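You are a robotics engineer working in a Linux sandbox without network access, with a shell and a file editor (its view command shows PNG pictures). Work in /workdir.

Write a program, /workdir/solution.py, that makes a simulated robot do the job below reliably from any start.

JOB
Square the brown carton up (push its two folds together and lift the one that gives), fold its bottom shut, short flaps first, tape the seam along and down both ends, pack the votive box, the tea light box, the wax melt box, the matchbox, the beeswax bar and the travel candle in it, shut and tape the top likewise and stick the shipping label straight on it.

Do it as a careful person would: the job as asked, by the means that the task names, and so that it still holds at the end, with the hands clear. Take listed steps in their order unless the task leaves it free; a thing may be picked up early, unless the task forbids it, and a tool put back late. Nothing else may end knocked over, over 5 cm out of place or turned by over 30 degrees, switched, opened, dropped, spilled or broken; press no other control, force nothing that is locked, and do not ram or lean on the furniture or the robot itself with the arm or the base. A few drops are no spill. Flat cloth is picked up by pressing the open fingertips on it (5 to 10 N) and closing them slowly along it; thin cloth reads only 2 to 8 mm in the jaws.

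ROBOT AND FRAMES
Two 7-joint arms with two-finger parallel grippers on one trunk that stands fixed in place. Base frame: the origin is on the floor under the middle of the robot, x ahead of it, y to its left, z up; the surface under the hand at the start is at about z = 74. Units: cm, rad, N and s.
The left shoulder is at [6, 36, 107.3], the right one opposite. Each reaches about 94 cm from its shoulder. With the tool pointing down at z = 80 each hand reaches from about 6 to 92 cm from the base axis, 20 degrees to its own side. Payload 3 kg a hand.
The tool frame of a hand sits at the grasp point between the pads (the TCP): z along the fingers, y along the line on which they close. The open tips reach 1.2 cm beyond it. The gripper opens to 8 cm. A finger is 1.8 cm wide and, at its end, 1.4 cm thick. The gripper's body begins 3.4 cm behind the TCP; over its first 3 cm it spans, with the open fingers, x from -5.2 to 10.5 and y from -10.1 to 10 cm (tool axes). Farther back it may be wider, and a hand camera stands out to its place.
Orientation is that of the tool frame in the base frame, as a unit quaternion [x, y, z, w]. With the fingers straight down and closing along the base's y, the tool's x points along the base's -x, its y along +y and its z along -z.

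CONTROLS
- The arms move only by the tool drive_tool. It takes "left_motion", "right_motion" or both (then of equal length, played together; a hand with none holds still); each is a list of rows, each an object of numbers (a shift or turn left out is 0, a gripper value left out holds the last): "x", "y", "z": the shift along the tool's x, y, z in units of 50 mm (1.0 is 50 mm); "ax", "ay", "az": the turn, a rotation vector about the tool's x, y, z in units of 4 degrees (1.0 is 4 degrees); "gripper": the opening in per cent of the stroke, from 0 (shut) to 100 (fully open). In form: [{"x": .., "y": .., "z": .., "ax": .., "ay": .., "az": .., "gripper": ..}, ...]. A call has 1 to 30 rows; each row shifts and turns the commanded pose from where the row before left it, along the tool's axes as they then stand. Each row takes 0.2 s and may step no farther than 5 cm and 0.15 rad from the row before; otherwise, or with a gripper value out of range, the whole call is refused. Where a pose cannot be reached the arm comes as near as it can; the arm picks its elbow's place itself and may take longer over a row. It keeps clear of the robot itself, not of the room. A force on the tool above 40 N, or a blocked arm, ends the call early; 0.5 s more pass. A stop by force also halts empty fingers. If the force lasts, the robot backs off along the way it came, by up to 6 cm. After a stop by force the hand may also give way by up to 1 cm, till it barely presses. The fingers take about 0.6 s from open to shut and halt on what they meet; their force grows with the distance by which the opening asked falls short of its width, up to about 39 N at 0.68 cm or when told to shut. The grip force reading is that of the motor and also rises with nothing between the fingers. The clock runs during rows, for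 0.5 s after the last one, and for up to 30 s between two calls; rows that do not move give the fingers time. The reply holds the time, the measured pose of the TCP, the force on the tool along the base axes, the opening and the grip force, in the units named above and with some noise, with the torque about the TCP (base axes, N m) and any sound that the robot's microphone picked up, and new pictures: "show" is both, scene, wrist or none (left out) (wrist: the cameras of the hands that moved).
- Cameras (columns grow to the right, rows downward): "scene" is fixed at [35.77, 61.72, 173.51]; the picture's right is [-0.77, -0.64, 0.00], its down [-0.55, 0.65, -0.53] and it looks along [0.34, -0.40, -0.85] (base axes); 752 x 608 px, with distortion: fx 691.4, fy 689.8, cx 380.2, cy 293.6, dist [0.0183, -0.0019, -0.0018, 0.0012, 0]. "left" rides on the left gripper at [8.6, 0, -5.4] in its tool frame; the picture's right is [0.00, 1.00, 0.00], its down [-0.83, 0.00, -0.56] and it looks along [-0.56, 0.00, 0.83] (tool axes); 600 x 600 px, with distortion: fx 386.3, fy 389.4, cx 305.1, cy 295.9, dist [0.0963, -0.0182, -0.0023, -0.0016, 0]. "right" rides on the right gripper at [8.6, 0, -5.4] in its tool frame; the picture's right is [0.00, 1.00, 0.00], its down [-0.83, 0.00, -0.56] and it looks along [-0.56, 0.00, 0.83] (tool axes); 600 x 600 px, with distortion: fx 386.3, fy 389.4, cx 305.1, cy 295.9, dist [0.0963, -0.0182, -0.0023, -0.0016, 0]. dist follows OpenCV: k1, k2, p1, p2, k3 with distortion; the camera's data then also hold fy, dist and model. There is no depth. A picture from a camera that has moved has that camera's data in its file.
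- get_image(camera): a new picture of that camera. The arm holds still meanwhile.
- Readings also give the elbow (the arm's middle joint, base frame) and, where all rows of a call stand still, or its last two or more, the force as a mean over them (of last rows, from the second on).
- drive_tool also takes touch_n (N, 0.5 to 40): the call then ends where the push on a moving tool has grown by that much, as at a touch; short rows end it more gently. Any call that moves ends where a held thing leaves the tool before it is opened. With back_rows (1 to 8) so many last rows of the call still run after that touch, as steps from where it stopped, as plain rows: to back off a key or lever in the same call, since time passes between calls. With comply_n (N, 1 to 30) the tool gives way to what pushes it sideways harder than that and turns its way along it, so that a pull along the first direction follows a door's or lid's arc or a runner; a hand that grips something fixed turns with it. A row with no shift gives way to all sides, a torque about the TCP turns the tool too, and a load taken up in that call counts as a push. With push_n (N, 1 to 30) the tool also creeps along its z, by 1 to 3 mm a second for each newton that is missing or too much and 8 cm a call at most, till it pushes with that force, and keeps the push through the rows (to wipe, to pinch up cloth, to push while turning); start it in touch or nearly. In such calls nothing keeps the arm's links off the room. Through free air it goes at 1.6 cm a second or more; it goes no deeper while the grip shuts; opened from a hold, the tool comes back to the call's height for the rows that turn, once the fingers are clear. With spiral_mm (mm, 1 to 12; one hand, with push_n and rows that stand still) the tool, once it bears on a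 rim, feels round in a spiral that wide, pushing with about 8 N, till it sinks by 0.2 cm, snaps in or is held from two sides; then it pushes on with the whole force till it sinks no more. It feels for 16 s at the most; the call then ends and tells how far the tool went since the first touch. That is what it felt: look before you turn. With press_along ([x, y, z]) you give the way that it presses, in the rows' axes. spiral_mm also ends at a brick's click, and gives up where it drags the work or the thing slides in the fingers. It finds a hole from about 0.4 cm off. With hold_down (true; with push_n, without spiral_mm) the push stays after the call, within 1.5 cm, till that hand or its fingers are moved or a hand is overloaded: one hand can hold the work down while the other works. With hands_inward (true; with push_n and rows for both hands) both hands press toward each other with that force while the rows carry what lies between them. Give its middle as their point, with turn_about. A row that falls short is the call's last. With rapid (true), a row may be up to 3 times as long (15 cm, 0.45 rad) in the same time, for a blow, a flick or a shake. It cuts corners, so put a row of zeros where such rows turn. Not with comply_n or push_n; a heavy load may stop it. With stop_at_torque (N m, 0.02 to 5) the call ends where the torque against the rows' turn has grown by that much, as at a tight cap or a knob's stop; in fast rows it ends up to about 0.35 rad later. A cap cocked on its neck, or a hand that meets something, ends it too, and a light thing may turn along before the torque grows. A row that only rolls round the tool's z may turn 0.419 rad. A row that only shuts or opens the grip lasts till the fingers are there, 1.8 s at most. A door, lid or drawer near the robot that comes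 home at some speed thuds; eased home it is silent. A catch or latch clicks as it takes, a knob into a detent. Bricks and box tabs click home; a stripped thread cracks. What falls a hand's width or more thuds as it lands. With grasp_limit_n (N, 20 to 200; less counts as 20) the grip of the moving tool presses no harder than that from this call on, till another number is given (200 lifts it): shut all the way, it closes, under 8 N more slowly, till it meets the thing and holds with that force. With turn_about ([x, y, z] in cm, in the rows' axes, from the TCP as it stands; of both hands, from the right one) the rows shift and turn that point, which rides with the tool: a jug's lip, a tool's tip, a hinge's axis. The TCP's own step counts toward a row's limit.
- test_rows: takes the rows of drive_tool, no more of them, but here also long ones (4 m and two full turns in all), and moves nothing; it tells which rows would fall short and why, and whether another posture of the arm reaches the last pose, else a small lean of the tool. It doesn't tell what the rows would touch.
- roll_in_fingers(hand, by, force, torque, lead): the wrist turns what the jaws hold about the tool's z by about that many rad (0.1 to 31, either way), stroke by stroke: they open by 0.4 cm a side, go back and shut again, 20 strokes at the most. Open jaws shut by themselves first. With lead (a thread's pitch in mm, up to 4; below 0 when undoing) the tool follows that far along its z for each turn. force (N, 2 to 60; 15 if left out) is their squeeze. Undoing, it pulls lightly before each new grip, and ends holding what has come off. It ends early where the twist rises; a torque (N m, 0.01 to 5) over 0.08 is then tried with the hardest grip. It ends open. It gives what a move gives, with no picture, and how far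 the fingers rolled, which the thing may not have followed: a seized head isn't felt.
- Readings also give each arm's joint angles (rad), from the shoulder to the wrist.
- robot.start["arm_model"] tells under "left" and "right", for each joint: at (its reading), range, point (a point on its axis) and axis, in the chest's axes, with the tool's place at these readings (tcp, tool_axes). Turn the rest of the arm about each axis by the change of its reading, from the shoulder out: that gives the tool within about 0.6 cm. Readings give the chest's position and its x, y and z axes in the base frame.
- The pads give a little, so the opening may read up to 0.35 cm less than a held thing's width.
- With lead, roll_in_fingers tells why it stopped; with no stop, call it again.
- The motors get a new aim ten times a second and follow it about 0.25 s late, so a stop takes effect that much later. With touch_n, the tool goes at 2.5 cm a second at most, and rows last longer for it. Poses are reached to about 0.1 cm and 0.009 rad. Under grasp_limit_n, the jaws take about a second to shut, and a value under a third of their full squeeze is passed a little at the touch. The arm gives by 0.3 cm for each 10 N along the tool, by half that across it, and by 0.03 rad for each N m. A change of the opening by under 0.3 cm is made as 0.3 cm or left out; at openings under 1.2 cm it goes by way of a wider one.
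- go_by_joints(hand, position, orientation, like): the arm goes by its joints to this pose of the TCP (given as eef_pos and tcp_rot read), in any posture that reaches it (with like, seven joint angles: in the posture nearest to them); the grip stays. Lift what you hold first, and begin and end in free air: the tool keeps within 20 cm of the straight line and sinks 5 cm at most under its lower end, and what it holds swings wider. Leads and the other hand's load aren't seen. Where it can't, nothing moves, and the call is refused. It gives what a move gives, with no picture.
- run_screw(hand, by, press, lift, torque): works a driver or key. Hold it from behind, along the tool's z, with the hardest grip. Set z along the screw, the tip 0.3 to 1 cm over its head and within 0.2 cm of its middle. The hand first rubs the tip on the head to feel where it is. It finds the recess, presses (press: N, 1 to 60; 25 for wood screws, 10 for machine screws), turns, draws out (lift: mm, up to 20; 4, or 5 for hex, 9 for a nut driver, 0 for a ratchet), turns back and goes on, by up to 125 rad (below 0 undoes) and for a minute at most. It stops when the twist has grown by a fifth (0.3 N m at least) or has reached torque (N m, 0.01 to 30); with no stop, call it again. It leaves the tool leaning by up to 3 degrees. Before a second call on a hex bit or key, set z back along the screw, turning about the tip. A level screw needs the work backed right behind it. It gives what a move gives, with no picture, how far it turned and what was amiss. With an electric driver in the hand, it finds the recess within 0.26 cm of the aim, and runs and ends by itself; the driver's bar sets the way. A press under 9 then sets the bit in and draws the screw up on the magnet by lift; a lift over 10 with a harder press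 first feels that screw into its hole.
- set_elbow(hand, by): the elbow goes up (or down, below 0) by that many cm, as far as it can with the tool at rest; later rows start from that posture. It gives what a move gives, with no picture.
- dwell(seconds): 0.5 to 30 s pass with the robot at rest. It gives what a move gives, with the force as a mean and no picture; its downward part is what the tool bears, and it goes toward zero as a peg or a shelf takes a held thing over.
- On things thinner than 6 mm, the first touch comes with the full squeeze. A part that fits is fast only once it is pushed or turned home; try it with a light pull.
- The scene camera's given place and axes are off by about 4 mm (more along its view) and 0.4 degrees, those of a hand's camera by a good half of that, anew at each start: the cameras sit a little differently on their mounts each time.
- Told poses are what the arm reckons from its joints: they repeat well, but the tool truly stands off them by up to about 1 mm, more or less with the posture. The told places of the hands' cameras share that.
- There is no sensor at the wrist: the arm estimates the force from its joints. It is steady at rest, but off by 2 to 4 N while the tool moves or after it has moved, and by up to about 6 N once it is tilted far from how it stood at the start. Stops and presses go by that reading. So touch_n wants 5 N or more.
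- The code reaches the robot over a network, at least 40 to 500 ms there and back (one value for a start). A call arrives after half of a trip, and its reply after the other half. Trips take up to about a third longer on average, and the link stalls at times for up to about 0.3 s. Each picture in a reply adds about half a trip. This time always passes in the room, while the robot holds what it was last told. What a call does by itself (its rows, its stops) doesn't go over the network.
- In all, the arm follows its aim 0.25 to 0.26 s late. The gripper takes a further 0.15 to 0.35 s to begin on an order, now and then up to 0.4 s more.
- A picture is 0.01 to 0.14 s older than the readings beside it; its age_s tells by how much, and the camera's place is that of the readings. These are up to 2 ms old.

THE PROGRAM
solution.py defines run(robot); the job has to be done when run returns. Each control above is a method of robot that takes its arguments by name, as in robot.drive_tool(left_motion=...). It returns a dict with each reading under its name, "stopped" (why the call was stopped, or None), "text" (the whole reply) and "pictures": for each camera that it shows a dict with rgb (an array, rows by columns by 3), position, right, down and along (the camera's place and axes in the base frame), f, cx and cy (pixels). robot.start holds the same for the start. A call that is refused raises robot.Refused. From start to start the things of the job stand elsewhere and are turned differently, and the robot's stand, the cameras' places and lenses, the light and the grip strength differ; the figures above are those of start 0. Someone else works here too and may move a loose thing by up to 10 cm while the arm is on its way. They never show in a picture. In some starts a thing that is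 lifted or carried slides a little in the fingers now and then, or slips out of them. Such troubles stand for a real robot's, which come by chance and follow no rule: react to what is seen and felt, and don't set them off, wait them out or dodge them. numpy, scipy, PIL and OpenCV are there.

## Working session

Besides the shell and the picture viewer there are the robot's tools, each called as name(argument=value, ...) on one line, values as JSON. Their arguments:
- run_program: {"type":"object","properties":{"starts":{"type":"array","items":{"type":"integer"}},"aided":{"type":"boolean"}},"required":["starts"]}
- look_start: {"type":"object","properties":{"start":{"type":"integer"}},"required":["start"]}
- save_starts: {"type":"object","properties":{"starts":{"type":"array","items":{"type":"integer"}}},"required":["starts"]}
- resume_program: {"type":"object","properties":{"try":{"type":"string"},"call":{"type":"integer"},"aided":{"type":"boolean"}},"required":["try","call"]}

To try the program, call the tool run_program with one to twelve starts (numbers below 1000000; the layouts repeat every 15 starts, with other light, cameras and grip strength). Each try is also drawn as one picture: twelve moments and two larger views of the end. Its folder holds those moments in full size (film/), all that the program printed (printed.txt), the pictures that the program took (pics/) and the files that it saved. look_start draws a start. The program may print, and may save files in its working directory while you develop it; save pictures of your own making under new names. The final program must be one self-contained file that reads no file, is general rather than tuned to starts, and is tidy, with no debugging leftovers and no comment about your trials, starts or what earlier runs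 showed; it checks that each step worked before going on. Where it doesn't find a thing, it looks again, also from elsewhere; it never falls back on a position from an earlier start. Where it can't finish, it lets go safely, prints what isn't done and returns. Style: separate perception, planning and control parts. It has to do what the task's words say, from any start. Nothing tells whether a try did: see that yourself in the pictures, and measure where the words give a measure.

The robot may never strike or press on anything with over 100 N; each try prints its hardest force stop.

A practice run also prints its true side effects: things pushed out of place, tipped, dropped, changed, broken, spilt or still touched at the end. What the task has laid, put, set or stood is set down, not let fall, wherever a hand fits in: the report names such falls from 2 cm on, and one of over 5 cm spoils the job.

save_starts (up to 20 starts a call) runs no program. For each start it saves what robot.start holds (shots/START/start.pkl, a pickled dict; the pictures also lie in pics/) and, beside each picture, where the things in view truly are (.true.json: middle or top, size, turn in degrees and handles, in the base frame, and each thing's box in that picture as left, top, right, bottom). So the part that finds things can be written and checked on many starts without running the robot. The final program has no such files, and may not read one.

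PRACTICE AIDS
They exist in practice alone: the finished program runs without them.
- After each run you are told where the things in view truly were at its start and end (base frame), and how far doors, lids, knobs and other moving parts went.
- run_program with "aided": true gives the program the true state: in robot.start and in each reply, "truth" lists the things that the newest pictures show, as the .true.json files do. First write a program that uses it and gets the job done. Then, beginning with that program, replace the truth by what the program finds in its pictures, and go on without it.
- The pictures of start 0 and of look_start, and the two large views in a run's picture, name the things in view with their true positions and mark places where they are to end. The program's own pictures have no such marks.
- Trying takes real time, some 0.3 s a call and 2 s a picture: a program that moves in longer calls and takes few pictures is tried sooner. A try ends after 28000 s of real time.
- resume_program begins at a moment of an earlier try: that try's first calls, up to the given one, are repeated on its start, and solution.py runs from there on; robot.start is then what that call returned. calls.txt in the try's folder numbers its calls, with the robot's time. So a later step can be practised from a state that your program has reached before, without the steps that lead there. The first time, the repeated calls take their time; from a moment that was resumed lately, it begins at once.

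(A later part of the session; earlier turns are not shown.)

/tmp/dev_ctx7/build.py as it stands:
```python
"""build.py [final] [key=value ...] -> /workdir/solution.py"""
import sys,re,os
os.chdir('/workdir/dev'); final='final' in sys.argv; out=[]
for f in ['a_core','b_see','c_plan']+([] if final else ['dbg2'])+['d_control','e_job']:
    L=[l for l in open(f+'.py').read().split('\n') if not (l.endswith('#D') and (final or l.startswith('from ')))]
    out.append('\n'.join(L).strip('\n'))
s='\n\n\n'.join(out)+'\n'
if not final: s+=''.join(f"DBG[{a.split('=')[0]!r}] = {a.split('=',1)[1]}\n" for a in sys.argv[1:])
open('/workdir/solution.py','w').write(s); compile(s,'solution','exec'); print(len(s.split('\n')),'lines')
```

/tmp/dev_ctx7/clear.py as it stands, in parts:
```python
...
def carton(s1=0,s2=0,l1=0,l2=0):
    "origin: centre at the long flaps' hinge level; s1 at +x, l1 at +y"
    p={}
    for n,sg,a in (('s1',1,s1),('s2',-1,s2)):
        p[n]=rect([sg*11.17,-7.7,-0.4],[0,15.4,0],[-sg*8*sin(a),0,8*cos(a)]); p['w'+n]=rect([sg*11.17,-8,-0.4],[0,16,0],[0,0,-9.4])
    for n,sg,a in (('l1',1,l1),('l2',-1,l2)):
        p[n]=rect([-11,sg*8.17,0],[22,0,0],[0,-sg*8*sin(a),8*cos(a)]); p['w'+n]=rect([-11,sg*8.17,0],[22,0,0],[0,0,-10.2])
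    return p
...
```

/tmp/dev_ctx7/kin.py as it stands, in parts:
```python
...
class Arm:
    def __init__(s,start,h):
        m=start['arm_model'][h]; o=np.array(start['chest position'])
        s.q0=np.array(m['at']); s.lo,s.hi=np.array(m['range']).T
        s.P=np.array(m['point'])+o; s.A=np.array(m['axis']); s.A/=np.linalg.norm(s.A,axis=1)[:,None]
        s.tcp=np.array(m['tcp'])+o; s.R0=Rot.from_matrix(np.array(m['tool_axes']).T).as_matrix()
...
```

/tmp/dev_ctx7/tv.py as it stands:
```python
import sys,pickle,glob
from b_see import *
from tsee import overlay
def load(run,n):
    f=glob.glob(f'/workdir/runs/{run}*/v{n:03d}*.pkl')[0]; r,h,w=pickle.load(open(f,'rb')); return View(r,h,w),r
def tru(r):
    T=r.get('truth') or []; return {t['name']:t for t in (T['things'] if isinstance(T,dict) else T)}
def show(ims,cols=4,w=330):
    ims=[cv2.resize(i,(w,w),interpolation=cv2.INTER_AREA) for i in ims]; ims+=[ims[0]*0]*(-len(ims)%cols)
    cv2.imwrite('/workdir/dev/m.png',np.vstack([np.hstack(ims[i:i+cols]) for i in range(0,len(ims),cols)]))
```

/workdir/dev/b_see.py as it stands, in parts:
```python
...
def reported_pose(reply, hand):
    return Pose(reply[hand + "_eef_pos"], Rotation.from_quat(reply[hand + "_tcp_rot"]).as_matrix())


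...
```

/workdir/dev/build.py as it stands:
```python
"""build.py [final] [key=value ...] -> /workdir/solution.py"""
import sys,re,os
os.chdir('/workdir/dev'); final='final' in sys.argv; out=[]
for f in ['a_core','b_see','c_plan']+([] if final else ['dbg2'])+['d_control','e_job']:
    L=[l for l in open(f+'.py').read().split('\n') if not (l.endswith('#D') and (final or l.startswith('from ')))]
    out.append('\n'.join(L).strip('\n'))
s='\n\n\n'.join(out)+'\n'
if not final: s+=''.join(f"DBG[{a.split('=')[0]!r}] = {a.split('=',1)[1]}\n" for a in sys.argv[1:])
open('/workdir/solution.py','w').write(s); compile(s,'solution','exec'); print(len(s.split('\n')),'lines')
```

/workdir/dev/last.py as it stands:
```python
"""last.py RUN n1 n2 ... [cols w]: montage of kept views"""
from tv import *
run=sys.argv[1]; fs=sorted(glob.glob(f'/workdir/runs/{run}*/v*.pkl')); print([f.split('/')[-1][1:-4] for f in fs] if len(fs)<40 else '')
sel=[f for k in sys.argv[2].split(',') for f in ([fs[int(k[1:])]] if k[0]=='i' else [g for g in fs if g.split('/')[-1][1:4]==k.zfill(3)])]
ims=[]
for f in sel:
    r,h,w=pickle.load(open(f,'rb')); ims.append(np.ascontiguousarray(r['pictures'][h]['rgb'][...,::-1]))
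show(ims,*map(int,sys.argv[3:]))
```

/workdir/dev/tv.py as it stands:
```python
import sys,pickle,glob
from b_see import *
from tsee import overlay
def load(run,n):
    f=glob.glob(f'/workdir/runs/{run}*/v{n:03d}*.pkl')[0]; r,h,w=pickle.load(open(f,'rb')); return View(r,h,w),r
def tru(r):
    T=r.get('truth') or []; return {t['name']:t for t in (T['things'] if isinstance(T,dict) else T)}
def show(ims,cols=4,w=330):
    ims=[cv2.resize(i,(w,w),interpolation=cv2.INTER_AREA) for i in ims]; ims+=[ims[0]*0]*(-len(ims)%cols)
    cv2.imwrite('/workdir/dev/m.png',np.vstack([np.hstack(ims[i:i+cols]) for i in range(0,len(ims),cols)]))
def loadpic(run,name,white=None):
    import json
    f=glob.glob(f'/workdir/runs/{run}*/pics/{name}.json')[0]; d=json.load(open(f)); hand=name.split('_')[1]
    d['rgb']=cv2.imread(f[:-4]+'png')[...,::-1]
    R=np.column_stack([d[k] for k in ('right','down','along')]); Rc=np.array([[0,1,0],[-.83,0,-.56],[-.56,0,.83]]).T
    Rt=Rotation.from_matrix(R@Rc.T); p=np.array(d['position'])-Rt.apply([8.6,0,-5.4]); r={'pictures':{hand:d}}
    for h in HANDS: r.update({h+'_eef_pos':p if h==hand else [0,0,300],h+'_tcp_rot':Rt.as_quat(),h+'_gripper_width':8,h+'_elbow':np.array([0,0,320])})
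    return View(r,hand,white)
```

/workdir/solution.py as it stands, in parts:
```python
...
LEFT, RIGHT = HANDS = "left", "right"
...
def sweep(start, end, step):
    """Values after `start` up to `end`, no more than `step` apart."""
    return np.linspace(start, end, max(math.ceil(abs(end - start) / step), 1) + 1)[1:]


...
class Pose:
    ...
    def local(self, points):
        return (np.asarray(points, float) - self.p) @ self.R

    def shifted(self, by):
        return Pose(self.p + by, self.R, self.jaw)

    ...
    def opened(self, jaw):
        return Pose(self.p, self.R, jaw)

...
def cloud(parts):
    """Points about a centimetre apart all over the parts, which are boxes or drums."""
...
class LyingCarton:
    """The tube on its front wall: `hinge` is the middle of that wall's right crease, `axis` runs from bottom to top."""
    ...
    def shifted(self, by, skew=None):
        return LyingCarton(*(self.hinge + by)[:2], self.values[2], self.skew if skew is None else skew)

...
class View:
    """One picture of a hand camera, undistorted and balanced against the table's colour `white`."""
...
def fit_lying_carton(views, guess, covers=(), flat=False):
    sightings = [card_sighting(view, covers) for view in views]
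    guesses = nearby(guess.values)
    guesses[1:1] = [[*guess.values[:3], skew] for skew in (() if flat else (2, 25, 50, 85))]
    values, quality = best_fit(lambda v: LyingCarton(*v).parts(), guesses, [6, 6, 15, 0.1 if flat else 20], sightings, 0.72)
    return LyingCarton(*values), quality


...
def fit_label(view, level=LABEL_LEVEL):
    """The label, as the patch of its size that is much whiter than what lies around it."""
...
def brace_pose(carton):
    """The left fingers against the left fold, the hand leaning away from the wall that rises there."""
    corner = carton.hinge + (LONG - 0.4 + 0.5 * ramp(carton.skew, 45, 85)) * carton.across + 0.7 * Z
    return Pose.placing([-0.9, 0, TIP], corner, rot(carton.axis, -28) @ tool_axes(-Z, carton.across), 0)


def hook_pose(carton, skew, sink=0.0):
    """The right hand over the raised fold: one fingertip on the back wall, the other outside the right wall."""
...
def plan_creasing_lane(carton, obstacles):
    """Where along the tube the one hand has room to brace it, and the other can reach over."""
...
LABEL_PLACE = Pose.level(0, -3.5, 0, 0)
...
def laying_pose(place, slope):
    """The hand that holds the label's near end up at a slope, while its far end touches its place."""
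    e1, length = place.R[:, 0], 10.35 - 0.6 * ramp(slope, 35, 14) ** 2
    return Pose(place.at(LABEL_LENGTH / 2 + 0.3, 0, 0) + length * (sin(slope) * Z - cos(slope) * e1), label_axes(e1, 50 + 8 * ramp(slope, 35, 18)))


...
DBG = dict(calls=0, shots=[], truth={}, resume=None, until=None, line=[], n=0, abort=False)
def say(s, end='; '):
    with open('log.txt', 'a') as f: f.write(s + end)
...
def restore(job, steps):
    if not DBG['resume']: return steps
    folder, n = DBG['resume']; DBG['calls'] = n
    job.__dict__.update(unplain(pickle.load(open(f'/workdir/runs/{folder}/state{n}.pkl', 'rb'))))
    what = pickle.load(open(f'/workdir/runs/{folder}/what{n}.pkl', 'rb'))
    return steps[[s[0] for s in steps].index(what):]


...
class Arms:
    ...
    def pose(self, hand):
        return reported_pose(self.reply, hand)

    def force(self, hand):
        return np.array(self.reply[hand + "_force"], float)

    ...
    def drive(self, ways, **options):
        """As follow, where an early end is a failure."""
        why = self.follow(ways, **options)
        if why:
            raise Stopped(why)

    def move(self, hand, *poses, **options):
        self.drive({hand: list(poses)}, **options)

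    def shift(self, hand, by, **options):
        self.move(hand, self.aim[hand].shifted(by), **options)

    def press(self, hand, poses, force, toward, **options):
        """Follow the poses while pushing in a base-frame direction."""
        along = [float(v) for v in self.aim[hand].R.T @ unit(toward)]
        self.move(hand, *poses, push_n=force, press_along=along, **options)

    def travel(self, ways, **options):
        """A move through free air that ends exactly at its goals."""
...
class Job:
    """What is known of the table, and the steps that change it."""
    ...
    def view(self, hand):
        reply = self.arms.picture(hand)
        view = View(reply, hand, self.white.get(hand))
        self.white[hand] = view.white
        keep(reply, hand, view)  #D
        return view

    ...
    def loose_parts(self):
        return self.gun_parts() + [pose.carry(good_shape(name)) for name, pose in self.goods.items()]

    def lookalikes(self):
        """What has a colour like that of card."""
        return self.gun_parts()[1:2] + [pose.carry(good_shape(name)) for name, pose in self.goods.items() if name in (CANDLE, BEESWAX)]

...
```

View /workdir/dev/m.png

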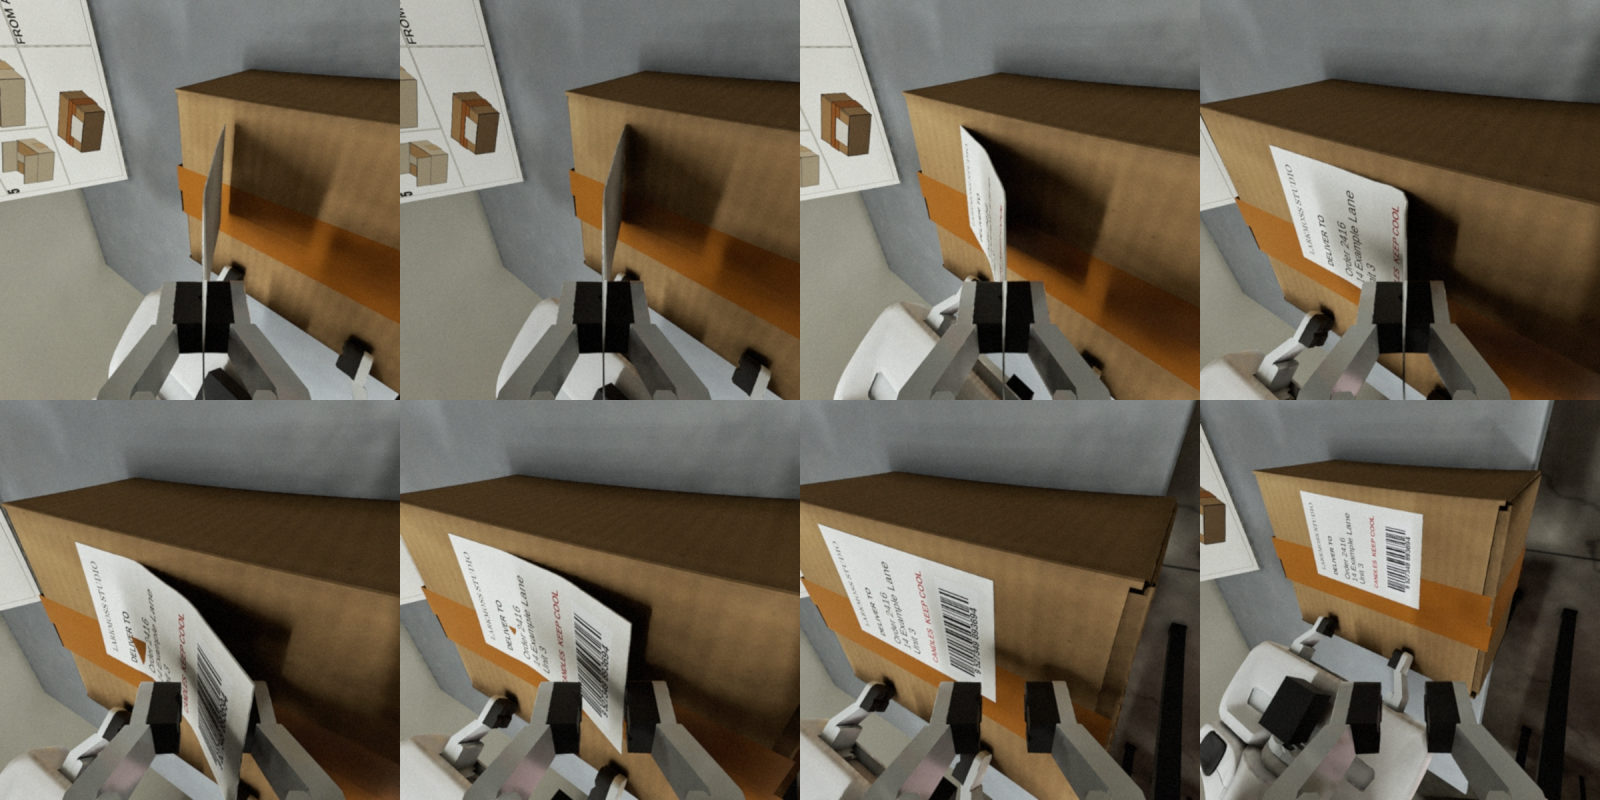

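```bash
cd /workdir/dev; cat > x_label.py <<'E'
def run(robot):
    job=Job(robot); restore(job,[("stick the label on",)]); arms=job.arms; DBG['calls']=0
    place=job.carton.top*LABEL_PLACE
    def pic(tag):
        job.view(RIGHT); t=DBG['shots'][-1].get('shipping label')
        say(f"\n{tag}@{DBG['calls']} F{arms.force(RIGHT).round(1)} {place.local(t['centre']).round(2) if t else None} {t and t['tilt']}")
    e1, first = place.R[:, 0], laying_pose(place, 58)
    arms.travel({RIGHT: [first.shifted(6 * Z), first.shifted(Z)]}, step=2.5)
    arms.move(RIGHT, first, step=0.4)
    arms.move(RIGHT, *[laying_pose(place, slope) for slope in sweep(58, 14.5, 3)])
    arms.move(RIGHT, *[arms.aim[RIGHT].shifted(0.25 * Z).opened(1.6)] * 2)
    arms.shift(RIGHT, -4.5 * e1, step=0.3); pic('back4')
    arms.shift(RIGHT, -3 * e1 + 8 * Z, step=1); pic('up')
    pickle.dump(DBG['shots'][-1],open('truth.pkl','wb'))
E
python build.py resume="('078_start27',546)"; cat x_label.py >> ../solution.py; python - <<'E'
import pickle
r,h,w=pickle.load(open('/workdir/runs/079_start27/v009r.pkl','rb'))
T=r['truth']; T=T['things'] if isinstance(T,dict) else T
for t in T:
    if 'label' in t['name']: print(t)
E
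```

```text
2175 lines
{'name': 'shipping label', 'centre': [64.1, 4.2, 86.2], 'size': [7.6, 11.4, 0.0], 'yaw': -92.0, 'tilt': 3, 'foot_top_z': [84.5, 88.0]}
```

resume_program(try="078_start27", call=567, aided=true)

```text
start 27: the program ran to its end; ended at 1218 s after 9 calls; force stops 0; side effects: pc carton front top is still touched; picture: runs/080_start27/film.png
truly, at the start (base frame, cm): brown carton middle [72.7, 9.3, 74.2], turned -98.0 degrees; votive box middle [71.5, 46.7, 76.1], turned -11.0 degrees; brown carton inside top [68.3, 9.9, 82.3], turned -98.0 degrees; tea light box middle [86.1, 34.2, 75.7], turned 169.0 degrees; wax melt box middle [83.6, 43.8, 75.4], turned 125.0 degrees; matchbox middle [91.7, 13.8, 74.9], turned -124.0 degrees; beeswax bar middle [89.8, 25.1, 75.1], turned 21.0 degrees; travel candle middle [58.8, 43.9, 75.8], turned 21.0 degrees; shipping label middle [77.5, -44.0, 81.5], turned -90.0 degrees; vane wheel middle [35.0, 76.0, 80.6], turned 0.0 degrees; bell arm middle [24.0, 61.0, 77.5], turned 0.0 degrees; brown carton back bottom flap middle [61.3, -5.2, 75.1], turned to 0.0 degrees (shut 90.0, open 0.0); brown carton right bottom flap middle [61.3, -8.3, 74.5], turned to -0.0 degrees (shut 90.0, open 0.0); brown carton back wall middle [70.4, -6.6, 75.1], turned to 178.0 degrees (shut 90.0, open 0.0); brown carton front bottom flap middle [63.6, 10.6, 74.2], turned to 0.0 degrees (shut 90.0, open 0.0); brown carton left bottom flap middle [64.4, 13.5, 74.8], turned to 0.0 degrees (shut 90.0, open 0.0)
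truly, at the end (base frame, cm): brown carton middle [63.4, 15.9, 79.2], turned -1.0 degrees; shipping label middle [63.2, 4.3, 84.6], turned -92.0 degrees; brown carton front top flap middle [63.3, 11.8, 84.3], turned to 90.3 degrees (shut 90.0, open 0.0); brown carton left top flap middle [56.3, 7.9, 83.9], turned to 90.0 degrees (shut 90.0, open 0.0); brown carton back top flap middle [63.6, 3.6, 84.3], turned to 90.1 degrees (shut 90.0, open 0.0); brown carton front bottom flap middle [63.3, 11.8, 74.2], turned to 90.0 degrees (shut 90.0, open 0.0); brown carton right wall middle [74.6, 7.5, 79.2], turned to 88.5 degrees (shut 90.0, open 0.0); brown carton left wall middle [52.3, 7.9, 79.2], turned to 88.5 degrees (shut 90.0, open 0.0); brown carton left bottom flap middle [56.3, 7.9, 74.5], turned to 89.7 degrees (shut 90.0, open 0.0); brown carton back wall middle [63.5, -0.5, 79.2], turned to 91.5 degrees (shut 90.0, open 0.0); red tape gun middle [73.8, -29.7, 76.9], turned 10.0 degrees
truly, parts that move: brown carton back bottom flap turns from 90 (shut) to 0 (open) degrees: 0 at the start, 0 to 0 on the way, 0 at the end; brown carton right bottom flap turns from 90 (shut) to 0 (open) degrees: -0 at the start, -0 to -0 on the way, -0 at the end; brown carton back wall turns from 90 (shut) to 0 (open) degrees: 178 at the start, 91.5 to 178 on the way, 91.5 at the end; brown carton front bottom flap turns from 90 (shut) to 0 (open) degrees: 0 at the start, 0 to 90 on the way, 90 at the end; brown carton left bottom flap turns from 90 (shut) to 0 (open) degrees: 0 at the start, 0 to 89.7 on the way, 89.7 at the end; brown carton front top flap turns from 90 (shut) to 0 (open) degrees: 90.3 at the start, 90.3 to 90.3 on the way, 90.3 at the end; brown carton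 right top flap turns from 90 (shut) to 0 (open) degrees: 90 at the start, 90 to 90 on the way, 90 at the end; brown carton left top flap turns from 90 (shut) to 0 (open) degrees: 90 at the start, 90 to 90 on the way, 90 at the end
```

```bash
cd /workdir/dev; cat > x_label.py <<'E'
def run(robot):
    job=Job(robot); restore(job,[("stick the label on",)]); arms=job.arms; DBG['calls']=0
    place=job.carton.top*LABEL_PLACE
    def pic(tag):
        v=job.view(RIGHT); t=DBG['shots'][-1].get('shipping label')
        say(f"\n{tag}@{DBG['calls']} F{arms.force(RIGHT).round(1)} {place.local(t['centre']).round(2) if t else None} {t and t['foot_top_z']}")
        return v
    e1, first = place.R[:, 0], laying_pose(place, 58)
    arms.travel({RIGHT: [first.shifted(6 * Z), first.shifted(Z)]}, step=2.5)
    arms.move(RIGHT, first, step=0.4)
    arms.move(RIGHT, *[laying_pose(place, slope) for slope in sweep(58, 14.5, 3)]); pic('14')
    arms.move(RIGHT, *[laying_pose(place, slope) for slope in sweep(14.5, 10.5, 1)]); pic('10')
    arms.move(RIGHT, *[laying_pose(place, slope) for slope in sweep(10.5, 14.5, 2)]); pic('14')
    arms.move(RIGHT, *[arms.aim[RIGHT].shifted(0.25 * Z).opened(1.6)] * 2); pic('open')
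    for k in range(3): arms.shift(RIGHT, -1.5 * e1, step=0.3); pic('back')
    arms.shift(RIGHT, -3 * e1 + 8 * Z, step=1); l,q=fit_label(pic('up'),place.p[2]); say(f"{q} {place.local(l.p)}")
E
python build.py resume="('078_start27',546)"; cat x_label.py >> ../solution.py
```

```text
2175 lines
```

resume_program(try="078_start27", call=567, aided=true)

```text
start 27: the program ran to its end; ended at 1226 s after 19 calls; force stops 0; side effects: pc carton front top is still touched; picture: runs/081_start27/film.png
truly, at the start (base frame, cm): brown carton middle [72.7, 9.3, 74.2], turned -98.0 degrees; votive box middle [71.5, 46.7, 76.1], turned -11.0 degrees; brown carton inside top [68.3, 9.9, 82.3], turned -98.0 degrees; tea light box middle [86.1, 34.2, 75.7], turned 169.0 degrees; wax melt box middle [83.6, 43.8, 75.4], turned 125.0 degrees; matchbox middle [91.7, 13.8, 74.9], turned -124.0 degrees; beeswax bar middle [89.8, 25.1, 75.1], turned 21.0 degrees; travel candle middle [58.8, 43.9, 75.8], turned 21.0 degrees; shipping label middle [77.5, -44.0, 81.5], turned -90.0 degrees; vane wheel middle [35.0, 76.0, 80.6], turned 0.0 degrees; bell arm middle [24.0, 61.0, 77.5], turned 0.0 degrees; brown carton back bottom flap middle [61.3, -5.2, 75.1], turned to 0.0 degrees (shut 90.0, open 0.0); brown carton right bottom flap middle [61.3, -8.3, 74.5], turned to -0.0 degrees (shut 90.0, open 0.0); brown carton back wall middle [70.4, -6.6, 75.1], turned to 178.0 degrees (shut 90.0, open 0.0); brown carton front bottom flap middle [63.6, 10.6, 74.2], turned to 0.0 degrees (shut 90.0, open 0.0); brown carton left bottom flap middle [64.4, 13.5, 74.8], turned to 0.0 degrees (shut 90.0, open 0.0)
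truly, at the end (base frame, cm): brown carton middle [63.4, 15.9, 79.2], turned -1.0 degrees; shipping label middle [63.1, 4.4, 84.6], turned -92.0 degrees; brown carton front top flap middle [63.3, 11.8, 84.3], turned to 90.3 degrees (shut 90.0, open 0.0); brown carton left top flap middle [56.3, 7.9, 83.9], turned to 90.0 degrees (shut 90.0, open 0.0); brown carton back top flap middle [63.6, 3.6, 84.3], turned to 90.1 degrees (shut 90.0, open 0.0); brown carton front bottom flap middle [63.3, 11.8, 74.2], turned to 90.0 degrees (shut 90.0, open 0.0); brown carton right wall middle [74.6, 7.5, 79.2], turned to 88.5 degrees (shut 90.0, open 0.0); brown carton left wall middle [52.3, 7.9, 79.2], turned to 88.5 degrees (shut 90.0, open 0.0); brown carton left bottom flap middle [56.3, 7.9, 74.5], turned to 89.7 degrees (shut 90.0, open 0.0); brown carton back wall middle [63.5, -0.5, 79.2], turned to 91.5 degrees (shut 90.0, open 0.0); red tape gun middle [73.8, -29.7, 76.9], turned 10.0 degrees
truly, parts that move: brown carton back bottom flap turns from 90 (shut) to 0 (open) degrees: 0 at the start, 0 to 0 on the way, 0 at the end; brown carton right bottom flap turns from 90 (shut) to 0 (open) degrees: -0 at the start, -0 to -0 on the way, -0 at the end; brown carton back wall turns from 90 (shut) to 0 (open) degrees: 178 at the start, 91.5 to 178 on the way, 91.5 at the end; brown carton front bottom flap turns from 90 (shut) to 0 (open) degrees: 0 at the start, 0 to 90 on the way, 90 at the end; brown carton left bottom flap turns from 90 (shut) to 0 (open) degrees: 0 at the start, 0 to 89.7 on the way, 89.7 at the end; brown carton front top flap turns from 90 (shut) to 0 (open) degrees: 90.3 at the start, 90.3 to 90.3 on the way, 90.3 at the end; brown carton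 right top flap turns from 90 (shut) to 0 (open) degrees: 90 at the start, 90 to 90 on the way, 90 at the end; brown carton left top flap turns from 90 (shut) to 0 (open) degrees: 90 at the start, 90 to 90 on the way, 90 at the end
```

```bash
cd /workdir/dev; cat ../runs/081*/log.txt; ./rp last.py 081 i0,i1,i2,i3,i4,i5,i6,i7 4 400
```

```text
14@5 F[-0.8  1.1  1.8] [0.77 0.2  1.65] [84.5, 88.0]; 
10@7 F[ 1.3  2.5 11.5] [0.77 0.2  1.55] [84.5, 87.7]; 
14@9 F[1.9 1.7 1.2] [0.77 0.2  1.65] [84.5, 87.9]; 
open@11 F[-0.9  0.1  1.4] [0.37 0.19 1.55] [84.5, 87.7]; 
back@13 F[-0.3 -0.1  1.5] [-0.13  0.27  1.15] [84.5, 86.9]; 
back@15 F[-0.2  0.   2.4] [-0.23  0.27  0.05] [84.5, 84.7]; 
back@17 F[-0.2 -0.2  0.8] [-0.23  0.27  0.05] [84.5, 84.7]; 
up@19 F[ 0.  -0.7  1.5] [-0.23  0.27  0.05] [84.5, 84.7]; 0.9477907899034199 [-0.19547166  0.48988353  0.        ]; ['005r', '007r', '009r', '011r', '013r', '015r', '017r', '019r']
```

View /workdir/dev/m.png

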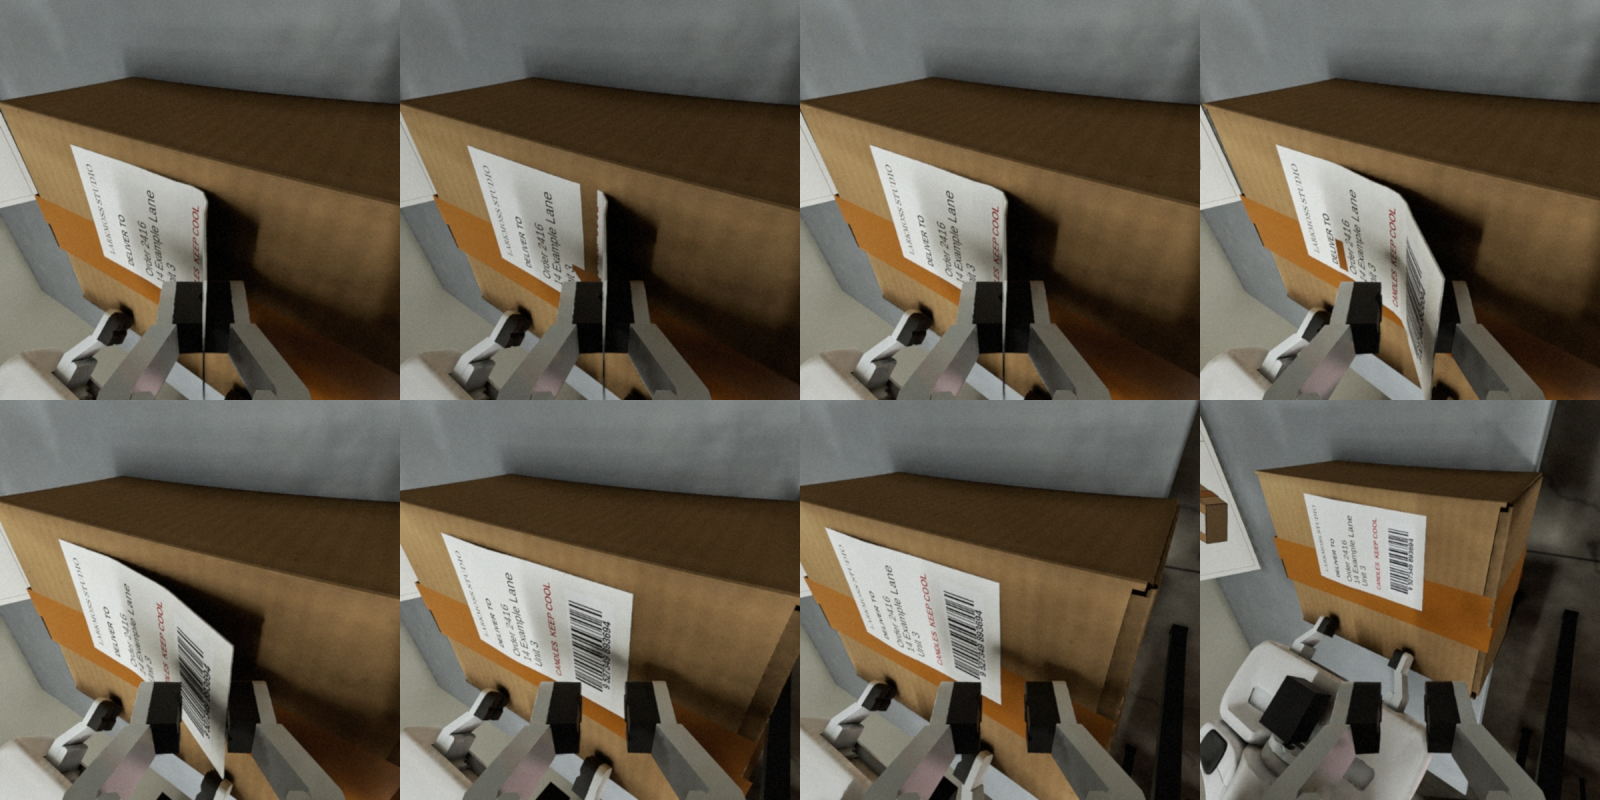

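```bash
cd /workdir/dev; cat > t.py <<'E'
from tv import *
np.set_printoptions(suppress=True,linewidth=200)
for run in sorted(glob.glob('/workdir/runs/07[18]_start*')+glob.glob('/workdir/runs/068_start*')):
    for f in sorted(glob.glob(run+'/v*l.pkl')):
        r,h,w=pickle.load(open(f,'rb')); p=reported_pose(r,'left')
        if r['left_gripper_width']<0.5 and p.R[1,2]<-0.9:
            print(run[-11:],f[-8:-4],p.p.round(1),np.degrees(r['left_joint angles']).round(), r['left_elbow'],np.degrees(r['right_joint angles']).round())
r=pickle.load(open('/workdir/shots/0/start.pkl','rb')) if glob.glob('/workdir/shots/0/start.pkl') else None
print([np.degrees(j['range']).round() for j in r['arm_model']['left']['joints']] if r and 'joints' in r['arm_model']['left'] else r['arm_model']['left'])
E
./rp t.py; sed -n 220,236p ../runs/078_start28/calls.txt | tr '\n' ';'; cat kin.py | head -60; grep -o "C[@0-9]* [^;]*" ../runs/078_start28/log.txt | tail -4
```

```text
068_start18 239l [64.7 20.6 89.2] [ -1.  42.  -4. 101.  76.  93.  35.] [33.3, 37.19, 125.1] [  16.   23.    7.  120.   78.   39. -125.]
068_start20 314l [66.2 19.2 89.2] [ -1.  43.  -2. 101.  80.  89.  36.] [33.41, 36.89, 125.0] [   9.   27.   11.  114.   70.   42. -124.]
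068_start21 213l [63.6 24.3 89.2] [ -2.  41.  -7. 104.  76.  96.  33.] [32.8, 38.11, 125.82] [   9.   25.   19.  118.   75.   33. -123.]
071_start24 205l [65.4 21.7 89.2] [ -0.  43.  -6. 100.  77.  95.  35.] [33.61, 37.1, 124.78] [   8.   25.   17.  118.   75.   34. -123.]
071_start25 248l [65.3 21.1 89.2] [ -2.  42.  -4. 102.  78.  92.  35.] [33.2, 37.39, 125.27] [  12.   25.   10.  116.   74.   40. -124.]
071_start26 198l [65.2 21.  89.3] [ -0.  41.  -6. 103.  80.  92.  35.] [33.09, 36.99, 125.5] [   4.   27.   18.  116.   70.   37. -123.]
078_start20 222l [65.8 20.6 89.2] [-1. 44. -4. 99. 77. 93. 36.] [33.79, 37.19, 124.41] [  14.   24.    8.  119.   77.   38. -125.]
078_start22 255l [65.4 20.5 89.3] [ -2.  42.  -3. 101.  78.  92.  35.] [33.31, 37.39, 125.09] [  13.   25.    9.  117.   75.   40. -125.]
078_start27 270l [66.  20.8 89.2] [-1. 44. -5. 99. 77. 93. 36.] [33.72, 37.09, 124.5] [   5.   26.   19.  118.   73.   35. -124.]
{'at': [-0.25185, -0.40212, 0.03421, 2.63737, 0.01728, 0.90565, -0.23038], 'range': [[-2.86234, 2.86234], [-1.72788, 1.72788], [-2.86234, 2.86234], [0.10472, 3.03687], [-2.86234, 2.86234], [-0.57596, 3.12414], [-3.64774, 2.07694]], 'point': [[6.0, 36.0, 0.0], [6.0, 36.0, 0.0], [-5.98, 32.92, 29.08], [1.44, 34.54, 32.31], [35.85, 42.48, 15.12], [35.85, 42.48, 15.12], [44.42, 44.5, 4.42]], 'axis': [[0.0, 0.0, -1.0], [-0.2492, 0.9684, 0.0], [0.379, 0.0976, -0.9202], [-0.2186, 0.9757, 0.0134], [-0.7663, -0.1802, 0.6167], [-0.229, 0.9734, -0.0002], [-0.0007, 0.0, 1.0]], 'slides': [False, False, False, False, False, False, False], 'tcp': [44.43, 44.5, -5.58], 'tool_axes': [[-1.0, -0.0006, -0.0007], [-0.0006, 1.0, 0.0], [0.0007, 0.0, -1.0]]}
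220 396.1 s get_image;221 397.2 s go_by_joints;222 397.3 s get_image;223 399.2 s go_by_joints;224 399.3 s get_image;225 401.2 s go_by_joints;226 403.2 s go_by_joints;227 409.2 s drive_tool;228 410.2 s drive_tool;229 411.6 s drive_tool;230 412.4 s drive_tool;231 413.8 s drive_tool;232 414.8 s drive_tool;233 416.1 s drive_tool;234 421.5 s go_by_joints;235 423.0 s go_by_joints;236 424.8 s drive_tool;import numpy as np, math
from scipy.spatial.transform import Rotation as Rot
def _exp(w,a):
    x,y,z=w; c,s=math.cos(a),math.sin(a); C=1-c
    return np.array([[c+x*x*C,x*y*C-z*s,x*z*C+y*s],[y*x*C+z*s,c+y*y*C,y*z*C-x*s],[z*x*C-y*s,z*y*C+x*s,c+z*z*C]])
def logR(R):
    v=np.array([R[2,1]-R[1,2],R[0,2]-R[2,0],R[1,0]-R[0,1]])/2; s=np.linalg.norm(v); c=(np.trace(R)-1)/2
    if c<-0.9: return Rot.from_matrix(R).as_rotvec()
    return v if s<1e-9 else v/s*math.atan2(s,c)
class Arm:
    def __init__(s,start,h):
        m=start['arm_model'][h]; o=np.array(start['chest position'])
        s.q0=np.array(m['at']); s.lo,s.hi=np.array(m['range']).T
        s.P=np.array(m['point'])+o; s.A=np.array(m['axis']); s.A/=np.linalg.norm(s.A,axis=1)[:,None]
        s.tcp=np.array(m['tcp'])+o; s.R0=Rot.from_matrix(np.array(m['tool_axes']).T).as_matrix()
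    def fk(s,q):
        R=np.eye(3); t=np.zeros(3); P=np.zeros((7,3)); A=np.zeros((7,3))
        for i in range(7):
            P[i]=R@s.P[i]+t; A[i]=R@s.A[i]
            E=_exp(s.A[i],q[i]-s.q0[i]); t=t+R@(s.P[i]-E@s.P[i]); R=R@E
        return R@s.tcp+t,R@s.R0,P,A
    def ik(s,p,R,q,margin=0.05,it=60,center=0.0):
        q=np.clip(np.array(q,float),s.lo+margin,s.hi-margin)
        for k in range(it):
            x,X,P,A=s.fk(q); e=np.r_[(p-x)/30,logR(R@X.T)]
            if np.linalg.norm(e)<5e-4 and (center==0 or k>it//2): break
            J=np.vstack([np.cross(A,x-P).T/30,A.T]); free=np.ones(7,bool)
            for _ in range(3):
                Jf=J*free; G=Jf.T@np.linalg.inv(Jf@Jf.T+1e-3*np.eye(6)); d=G@e
                if center and k<it//2:
                    u=(q-(s.lo+s.hi)/2)/((s.hi-s.lo)/2); d+=(np.eye(7)-G@Jf)@(-center*u**5*free)
                bad=((q+d>s.hi-margin)&(d>0)|(q+d<s.lo+margin)&(d<0))&free&((q>s.hi-margin-1e-6)|(q<s.lo+margin+1e-6))
                if not bad.any(): break
                free&=~bad
            n=np.abs(d).max(); q=np.clip(q+d*min(1,0.3/max(n,1e-9)),s.lo+margin,s.hi-margin)
        x,X,P,A=s.fk(q)
        return q,np.linalg.norm(p-x),np.degrees(np.linalg.norm(logR(R@X.T)))
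    def margin(s,q): return np.minimum(q-s.lo,s.hi-q)
def track(arm,poses,q,center=0.02):
    from core import between,turn_between
    out=[]
    for a,b in zip(poses,poses[1:]):
        n=int(max(np.linalg.norm(a.p-b.p)/2,turn_between(a.R,b.R)/4))+1; m=99; err=0
        for k in range(n):
            P=between(a,b,(k+1)/n); q,e,an=arm.ik(P.p,P.R,q,it=12,center=center); mm=np.degrees(arm.margin(q)); err=max(err,e)
            if mm.min()<m: m=mm.min(); j=mm.argmin()+1
        out.append(f'{np.degrees(q).round().astype(int).tolist()} m{m:.0f}@{j} e{err:.1f}')
    return out
C218 63,7,0 s88
C224 63,7,0 s88
C239 63,7,0 s88
C254 63,7,0 s88
```

```bash
cd /workdir/dev; cat > t.py <<'E'
from tv import *
np.set_printoptions(suppress=True,linewidth=200)
for run,a,b in (('078_start28',205,262),('078_start22',240,256)):
    for f in sorted(glob.glob(f'/workdir/runs/{run}/v*.pkl')):
        if a<int(f[-8:-5])<b:
            r,h,w=pickle.load(open(f,'rb')); p=reported_pose(r,'left')
            print(run[-11:],f[-8:-4],p.p.round(1),np.degrees(r['left_joint angles']).round(), r['left_elbow'])
E
./rp t.py; tail -c 900 ../runs/078_start28/log.txt
```

```text
078_start28 206r [63.  14.2 94. ] [  13.   19.    1.  117.   49.   47. -113.] [23.48, 31.7, 134.51]
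078_start28 214l [ 49.3  22.3 113.9] [ 10. -29.   4. 144.  21.  46. -46.] [-2.3, 37.0, 138.89]
078_start28 218r [ 49.3  22.3 113.9] [ 10. -29.   3. 144.  21.  46. -46.] [-2.3, 37.0, 138.89]
078_start28 220r [ 49.3  22.3 113.9] [ 10. -29.   3. 144.  21.  46. -46.] [-2.3, 37.0, 138.89]
078_start28 222l [ 49.5  22.  113.9] [ 10. -29.   4. 144.  21.  46. -46.] [-1.99, 36.91, 138.99]
078_start28 224r [ 49.6  22.  113.9] [ 10. -29.   4. 144.  21.  46. -46.] [-1.99, 36.91, 138.99]
078_start28 237l [ 49.5  22.  113.9] [ 13. -29.   2. 144.  20.  46. -45.] [-1.81, 37.48, 139.01]
078_start28 239r [ 49.5  22.  113.9] [ 13. -29.   2. 144.  20.  46. -45.] [-1.81, 37.48, 139.01]
078_start28 252l [ 49.6  22.  113.9] [ 13. -29.   2. 144.  20.  45. -45.] [-1.9, 37.48, 138.98]
078_start28 254r [ 49.6  22.  113.9] [ 13. -29.   2. 144.  20.  45. -45.] [-1.9, 37.48, 138.98]
078_start22 241l [ 50.5  21.6 113.9] [ 10. -27.   5. 142.  22.  46. -46.] [-1.01, 36.5, 139.2]
078_start22 245r [ 50.5  21.6 113.9] [ 10. -27.   5. 142.  22.  46. -46.] [-0.88, 36.51, 139.21]
078_start22 247r [ 50.5  21.6 113.9] [ 10. -27.   5. 142.  22.  46. -46.] [-0.88, 36.51, 139.21]
078_start22 249l [ 50.7  21.5 113.9] [ 10. -26.   5. 142.  22.  46. -46.] [-0.69, 36.39, 139.29]
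078_start22 251r [ 50.7  21.4 113.9] [ 10. -26.   5. 142.  22.  46. -46.] [-0.69, 36.39, 139.29]
078_start22 255l [65.4 20.5 89.3] [ -2.  42.  -3. 101.  78.  92.  35.] [33.31, 37.39, 125.09]
,1,1]w0.0 R[62.6,-7.9,100.6]F[5,1,1]w8.0; !244 let_go: left hand out of reach, approached as far as the arm can: row 4 (row 4: joint 2, 7 at its end (1 is at the shoulder); short by 1.1; ~!248 jump<look<find_carton<turn_upright: left hand out of reach, approached as far as the arm can: row 3 (row 3: joint 2, 7 at its end (1 is at the shoulder); short by 1.1; C254 63,7,0 s88; !257 turn_over<turn_upright: left hand out of reach, approached as far as the arm can: row 20 (row 20: joint 2, 7 at its end (1 is at the shoulder); short by 0; 
FAILED@257 left hand out of reach, approached as far as the arm can: row 20 (row  persist:1821 turn_upright:2099 turn_over:1583 travel:1171;  L[62.2,22.7,100.2]F[2,1,1]w0.0 R[62.5,-8.0,100.5]F[5,0,1]w8.0; !259 let_go<_run_code: left hand out of reach, approached as far as the arm can: row 4 (row 4: joint 2, 7 at its end (1 is at the shoulder); short by 1.1; 
```

View /workdir/runs/078_start28/film.png

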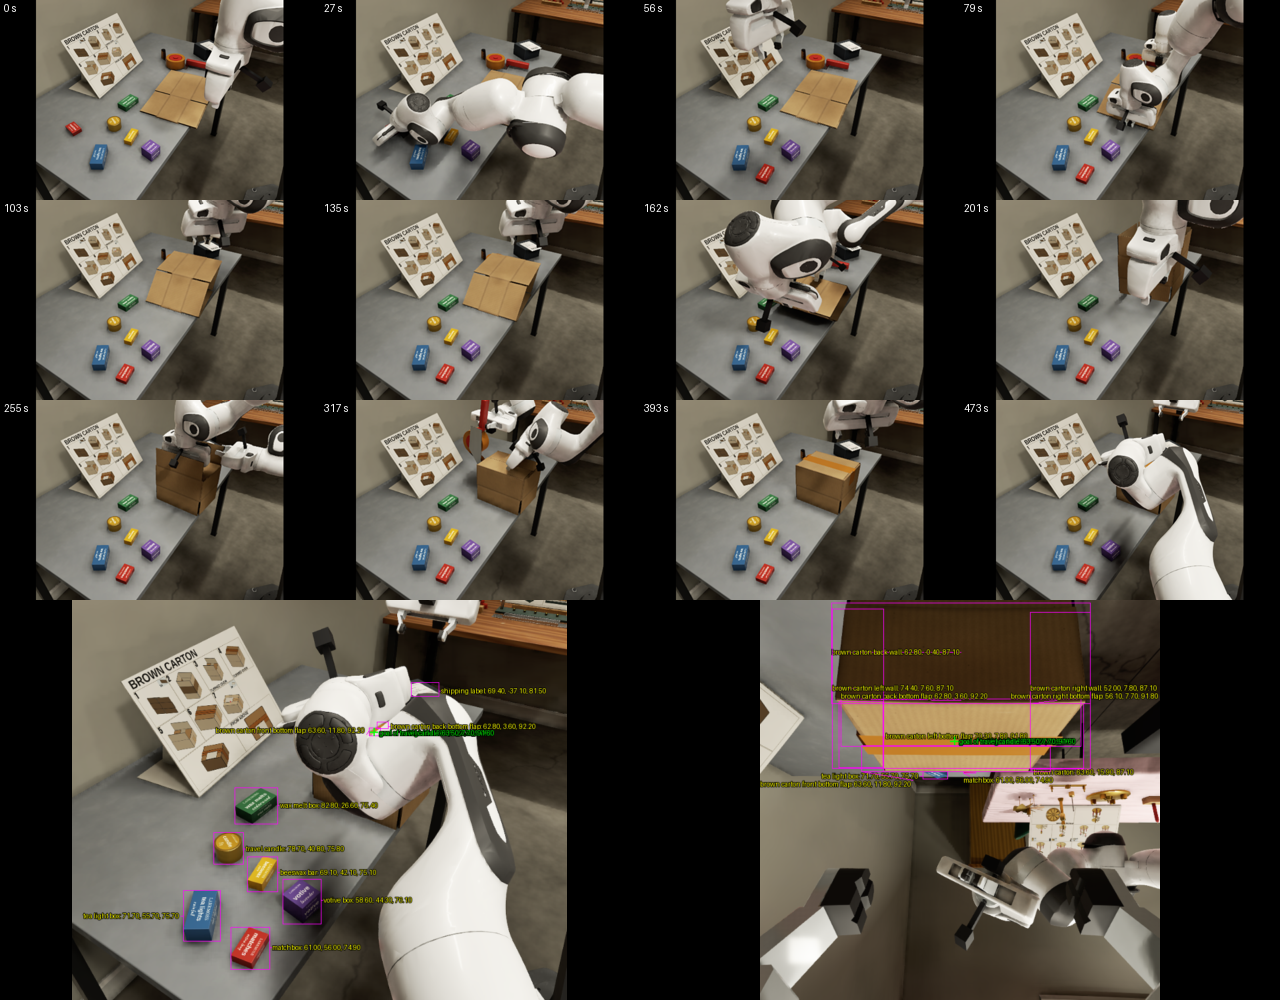

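```bash
cd /workdir/dev; cat > t.py <<'E'
from tv import *
np.set_printoptions(suppress=True,linewidth=200)
for run,a,b in (('078_start28',55,85),('078_start27',84,120)):
    for f in sorted(glob.glob(f'/workdir/runs/{run}/v*.pkl')):
        if a<int(f[-8:-5])<b:
            r,h,w=pickle.load(open(f,'rb')); T=tru(r)
            print(run[-11:],f[-8:-4],[reported_pose(r,h).p.round(1) for h in HANDS],T.get('brown carton',{}).get('centre'),T.get('brown carton',{}).get('yaw'),[s['now'] for n,s in T.items() if n.endswith('wall')][:1])
E
./rp t.py; grep -ho "sunk[^C]*slid[^;]*" ../runs/0[67]*/log.txt | tr '\n' '|'; sed -n 62,70p ../runs/078_start28/calls.txt | tr '\n' ';'
```

```text
078_start28 057l [array([ 52.3,  16.8, 109.1]), array([ 64.9, -17.9,  92.5])] [65.8, 8.3, 74.2] -84.0 [41.8]
078_start28 061r [array([ 52.3,  16.8, 109.1]), array([ 52.4, -12.8, 109.1])] [65.8, 8.3, 74.2] -84.0 [138.2]
078_start28 063l [array([64.3, 21.9, 83.7]), array([ 68. , -15.7,  93.9])] [65.8, 8.3, 74.2] -84.0 [41.8]
078_start28 064r [array([64.3, 21.9, 83.7]), array([ 68. , -15.7,  93.9])] [65.8, 8.3, 74.2] -84.0 [41.8]
078_start28 076l [array([ 52.9,  17. , 109.2]), array([ 67.2,  -6.5, 108. ])] [65.6, 11.0, 74.2] -84.0 [138.3]
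078_start28 079r [array([ 52.9,  17.1, 109.2]), array([ 52.9, -12.5, 109.2])] [65.6, 11.0, 74.2] -84.0 [138.3]
078_start28 081l [array([64.2, 24.6, 83.7]), array([ 67.9, -13.2,  93.9])] [65.6, 11.0, 74.2] -84.0 [41.7]
078_start28 082r [array([64.2, 24.6, 83.7]), array([ 67.9, -13.2,  93.9])] [65.6, 11.0, 74.2] -84.0 [41.7]
078_start27 086l [array([ 53.9,  14.8, 109.2]), array([ 63.3, -19.6,  92.5])] [68.2, 5.9, 74.2] -98.0 [43.3]
078_start27 090r [array([ 53.9,  14.8, 109.2]), array([ 53.9, -14.8, 109.1])] [68.2, 5.9, 74.2] -98.0 [136.7]
078_start27 093l [array([70.4, 19.3, 83.7]), array([ 64.8, -18. ,  94. ])] [68.2, 5.9, 74.2] -98.0 [43.3]
078_start27 094r [array([70.4, 19.3, 83.7]), array([ 64.8, -18. ,  94. ])] [68.2, 5.9, 74.2] -98.0 [43.3]
078_start27 113l [array([ 53.9,  14.8, 109.3]), array([ 67.2,  -1.2, 107.9])] [69.5, 13.0, 74.2] -98.0 [129.0]
078_start27 116r [array([ 54. ,  14.8, 109.2]), array([ 54. , -14.8, 109.2])] [69.5, 13.0, 74.2] -98.0 [129.0]
078_start27 118l [array([71.7, 26.5, 83.5]), array([66.2, -9.3, 95.5])] [69.5, 13.0, 74.2] -98.0 [51.0]
078_start27 119r [array([71.7, 26.5, 83.5]), array([66.2, -9.3, 95.5])] [69.5, 13.0, 74.2] -98.0 [51.0]
sunk0.18; sunk1.58; slid-2.1,1.1|sunk0.18; sunk0.43; slid1.0,1.1|sunk0.33; sunk0.84; slid-0.2,-0.1|sunk0.19; sunk1.22; slid-1.4,1.1|sunk0.30; sunk0.87; slid-0.2,-0.1|sunk0.30; sunk0.79; slid-0.1,-0.1|sunk0.30; sunk0.79; slid-0.2,-0.1|sunk0.35; slid-0.3,0.0|sunk0.28; sunk0.73; slid0.0,-0.1|sunk0.34; slid-0.1,-0.1|sunk0.29; sunk0.70; slid0.2,0.0|sunk0.13; sunk0.37; slid1.2,1.1|sunk0.14; sunk0.42; slid1.0,1.1|sunk0.19; sunk0.59; slid0.5,0.0|sunk0.30; sunk0.75; slid0.1,-0.1|62 111.0 s drive_tool;63 111.2 s get_image;64 111.3 s get_image;65 112.8 s drive_tool;66 114.2 s drive_tool;67 116.2 s drive_tool;68 120.2 s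 drive_tool;69 121.2 s drive_tool;70 122.6 s drive_tool;
```

```bash
cd /workdir/dev; cat > x_crease.py <<'E'
def run(robot):
    job=Job(robot); restore(job,[("square the carton up",)]); arms=job.arms; DBG['calls']=0
    v=pickle.load(open('/workdir/runs/078_start27/v086l.pkl','rb')); w=pickle.load(open('/workdir/runs/078_start27/v090r.pkl','rb'))
    carton,q=fit_lying_carton([View(*v),View(*w)],LyingCarton(66.6,-5.4,-9,45),job.lookalikes())
    lane=plan_creasing_lane(carton, cloud(job.loose_parts())); say(f"{carton.values} {lane}")
    across, brace = carton.across, brace_pose(carton).shifted(lane * carton.axis)
    carton = carton.shifted(lane * carton.axis - 0.2 * across)
    def pic(tag):
        job.view(RIGHT); T=DBG['shots'][-1]
        say(f"\n{tag} R{arms.pose(RIGHT).p.round(1)} F{arms.force(RIGHT).round()} L{arms.force(LEFT).round()} {[(n[13:],s['centre'],s.get('now')) for n,s in T.items() if n.endswith(('right wall','carton'))]}")
    def arc(start, end, sink): return [hook_pose(carton, skew, sink) for skew in sweep(start, end, 2.5)]
    def pressed(start, end, force):
        off = arms.aim[RIGHT].p - hook_pose(carton, start).p
        arms.press(RIGHT, [pose.shifted(off) for pose in arc(start, end, 0)], force, -Z)
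    hook = hook_pose(carton, carton.skew, 0.4)
    arms.drive({LEFT: [brace.shifted(0.3 * Z + 1.5 * across)], RIGHT: [hook.shifted(2 * Z - 1.8 * across)]}, step=2)
    arms.move(LEFT, brace, step=0.4)
    arms.move(RIGHT, hook.shifted(-1.8 * across), hook.shifted(-0.3 * across), step=0.5); pic('hook')
    arms.move(RIGHT, *arc(carton.skew, 52, 0.1)); pic(52)
    arms.move(RIGHT, *arc(52, 60, 0.1)); pic(60)
    arms.move(RIGHT, *arc(60, 70, 0.1)); pic(70)
    arms.move(RIGHT, *arc(70, 78, 0.1)); pic(78)
    arms.press(RIGHT, [arms.aim[RIGHT]] * 6, 22, -Z); pic('press')
    arms.shift(LEFT, 2.0 * across + 0.3 * Z, step=0.5); pic('unbraced')
    pressed(78, 94, 22); pic(94)
E
python build.py resume="('078_start27',53)"; cat x_crease.py >> ../solution.py
```

```text
2175 lines
```

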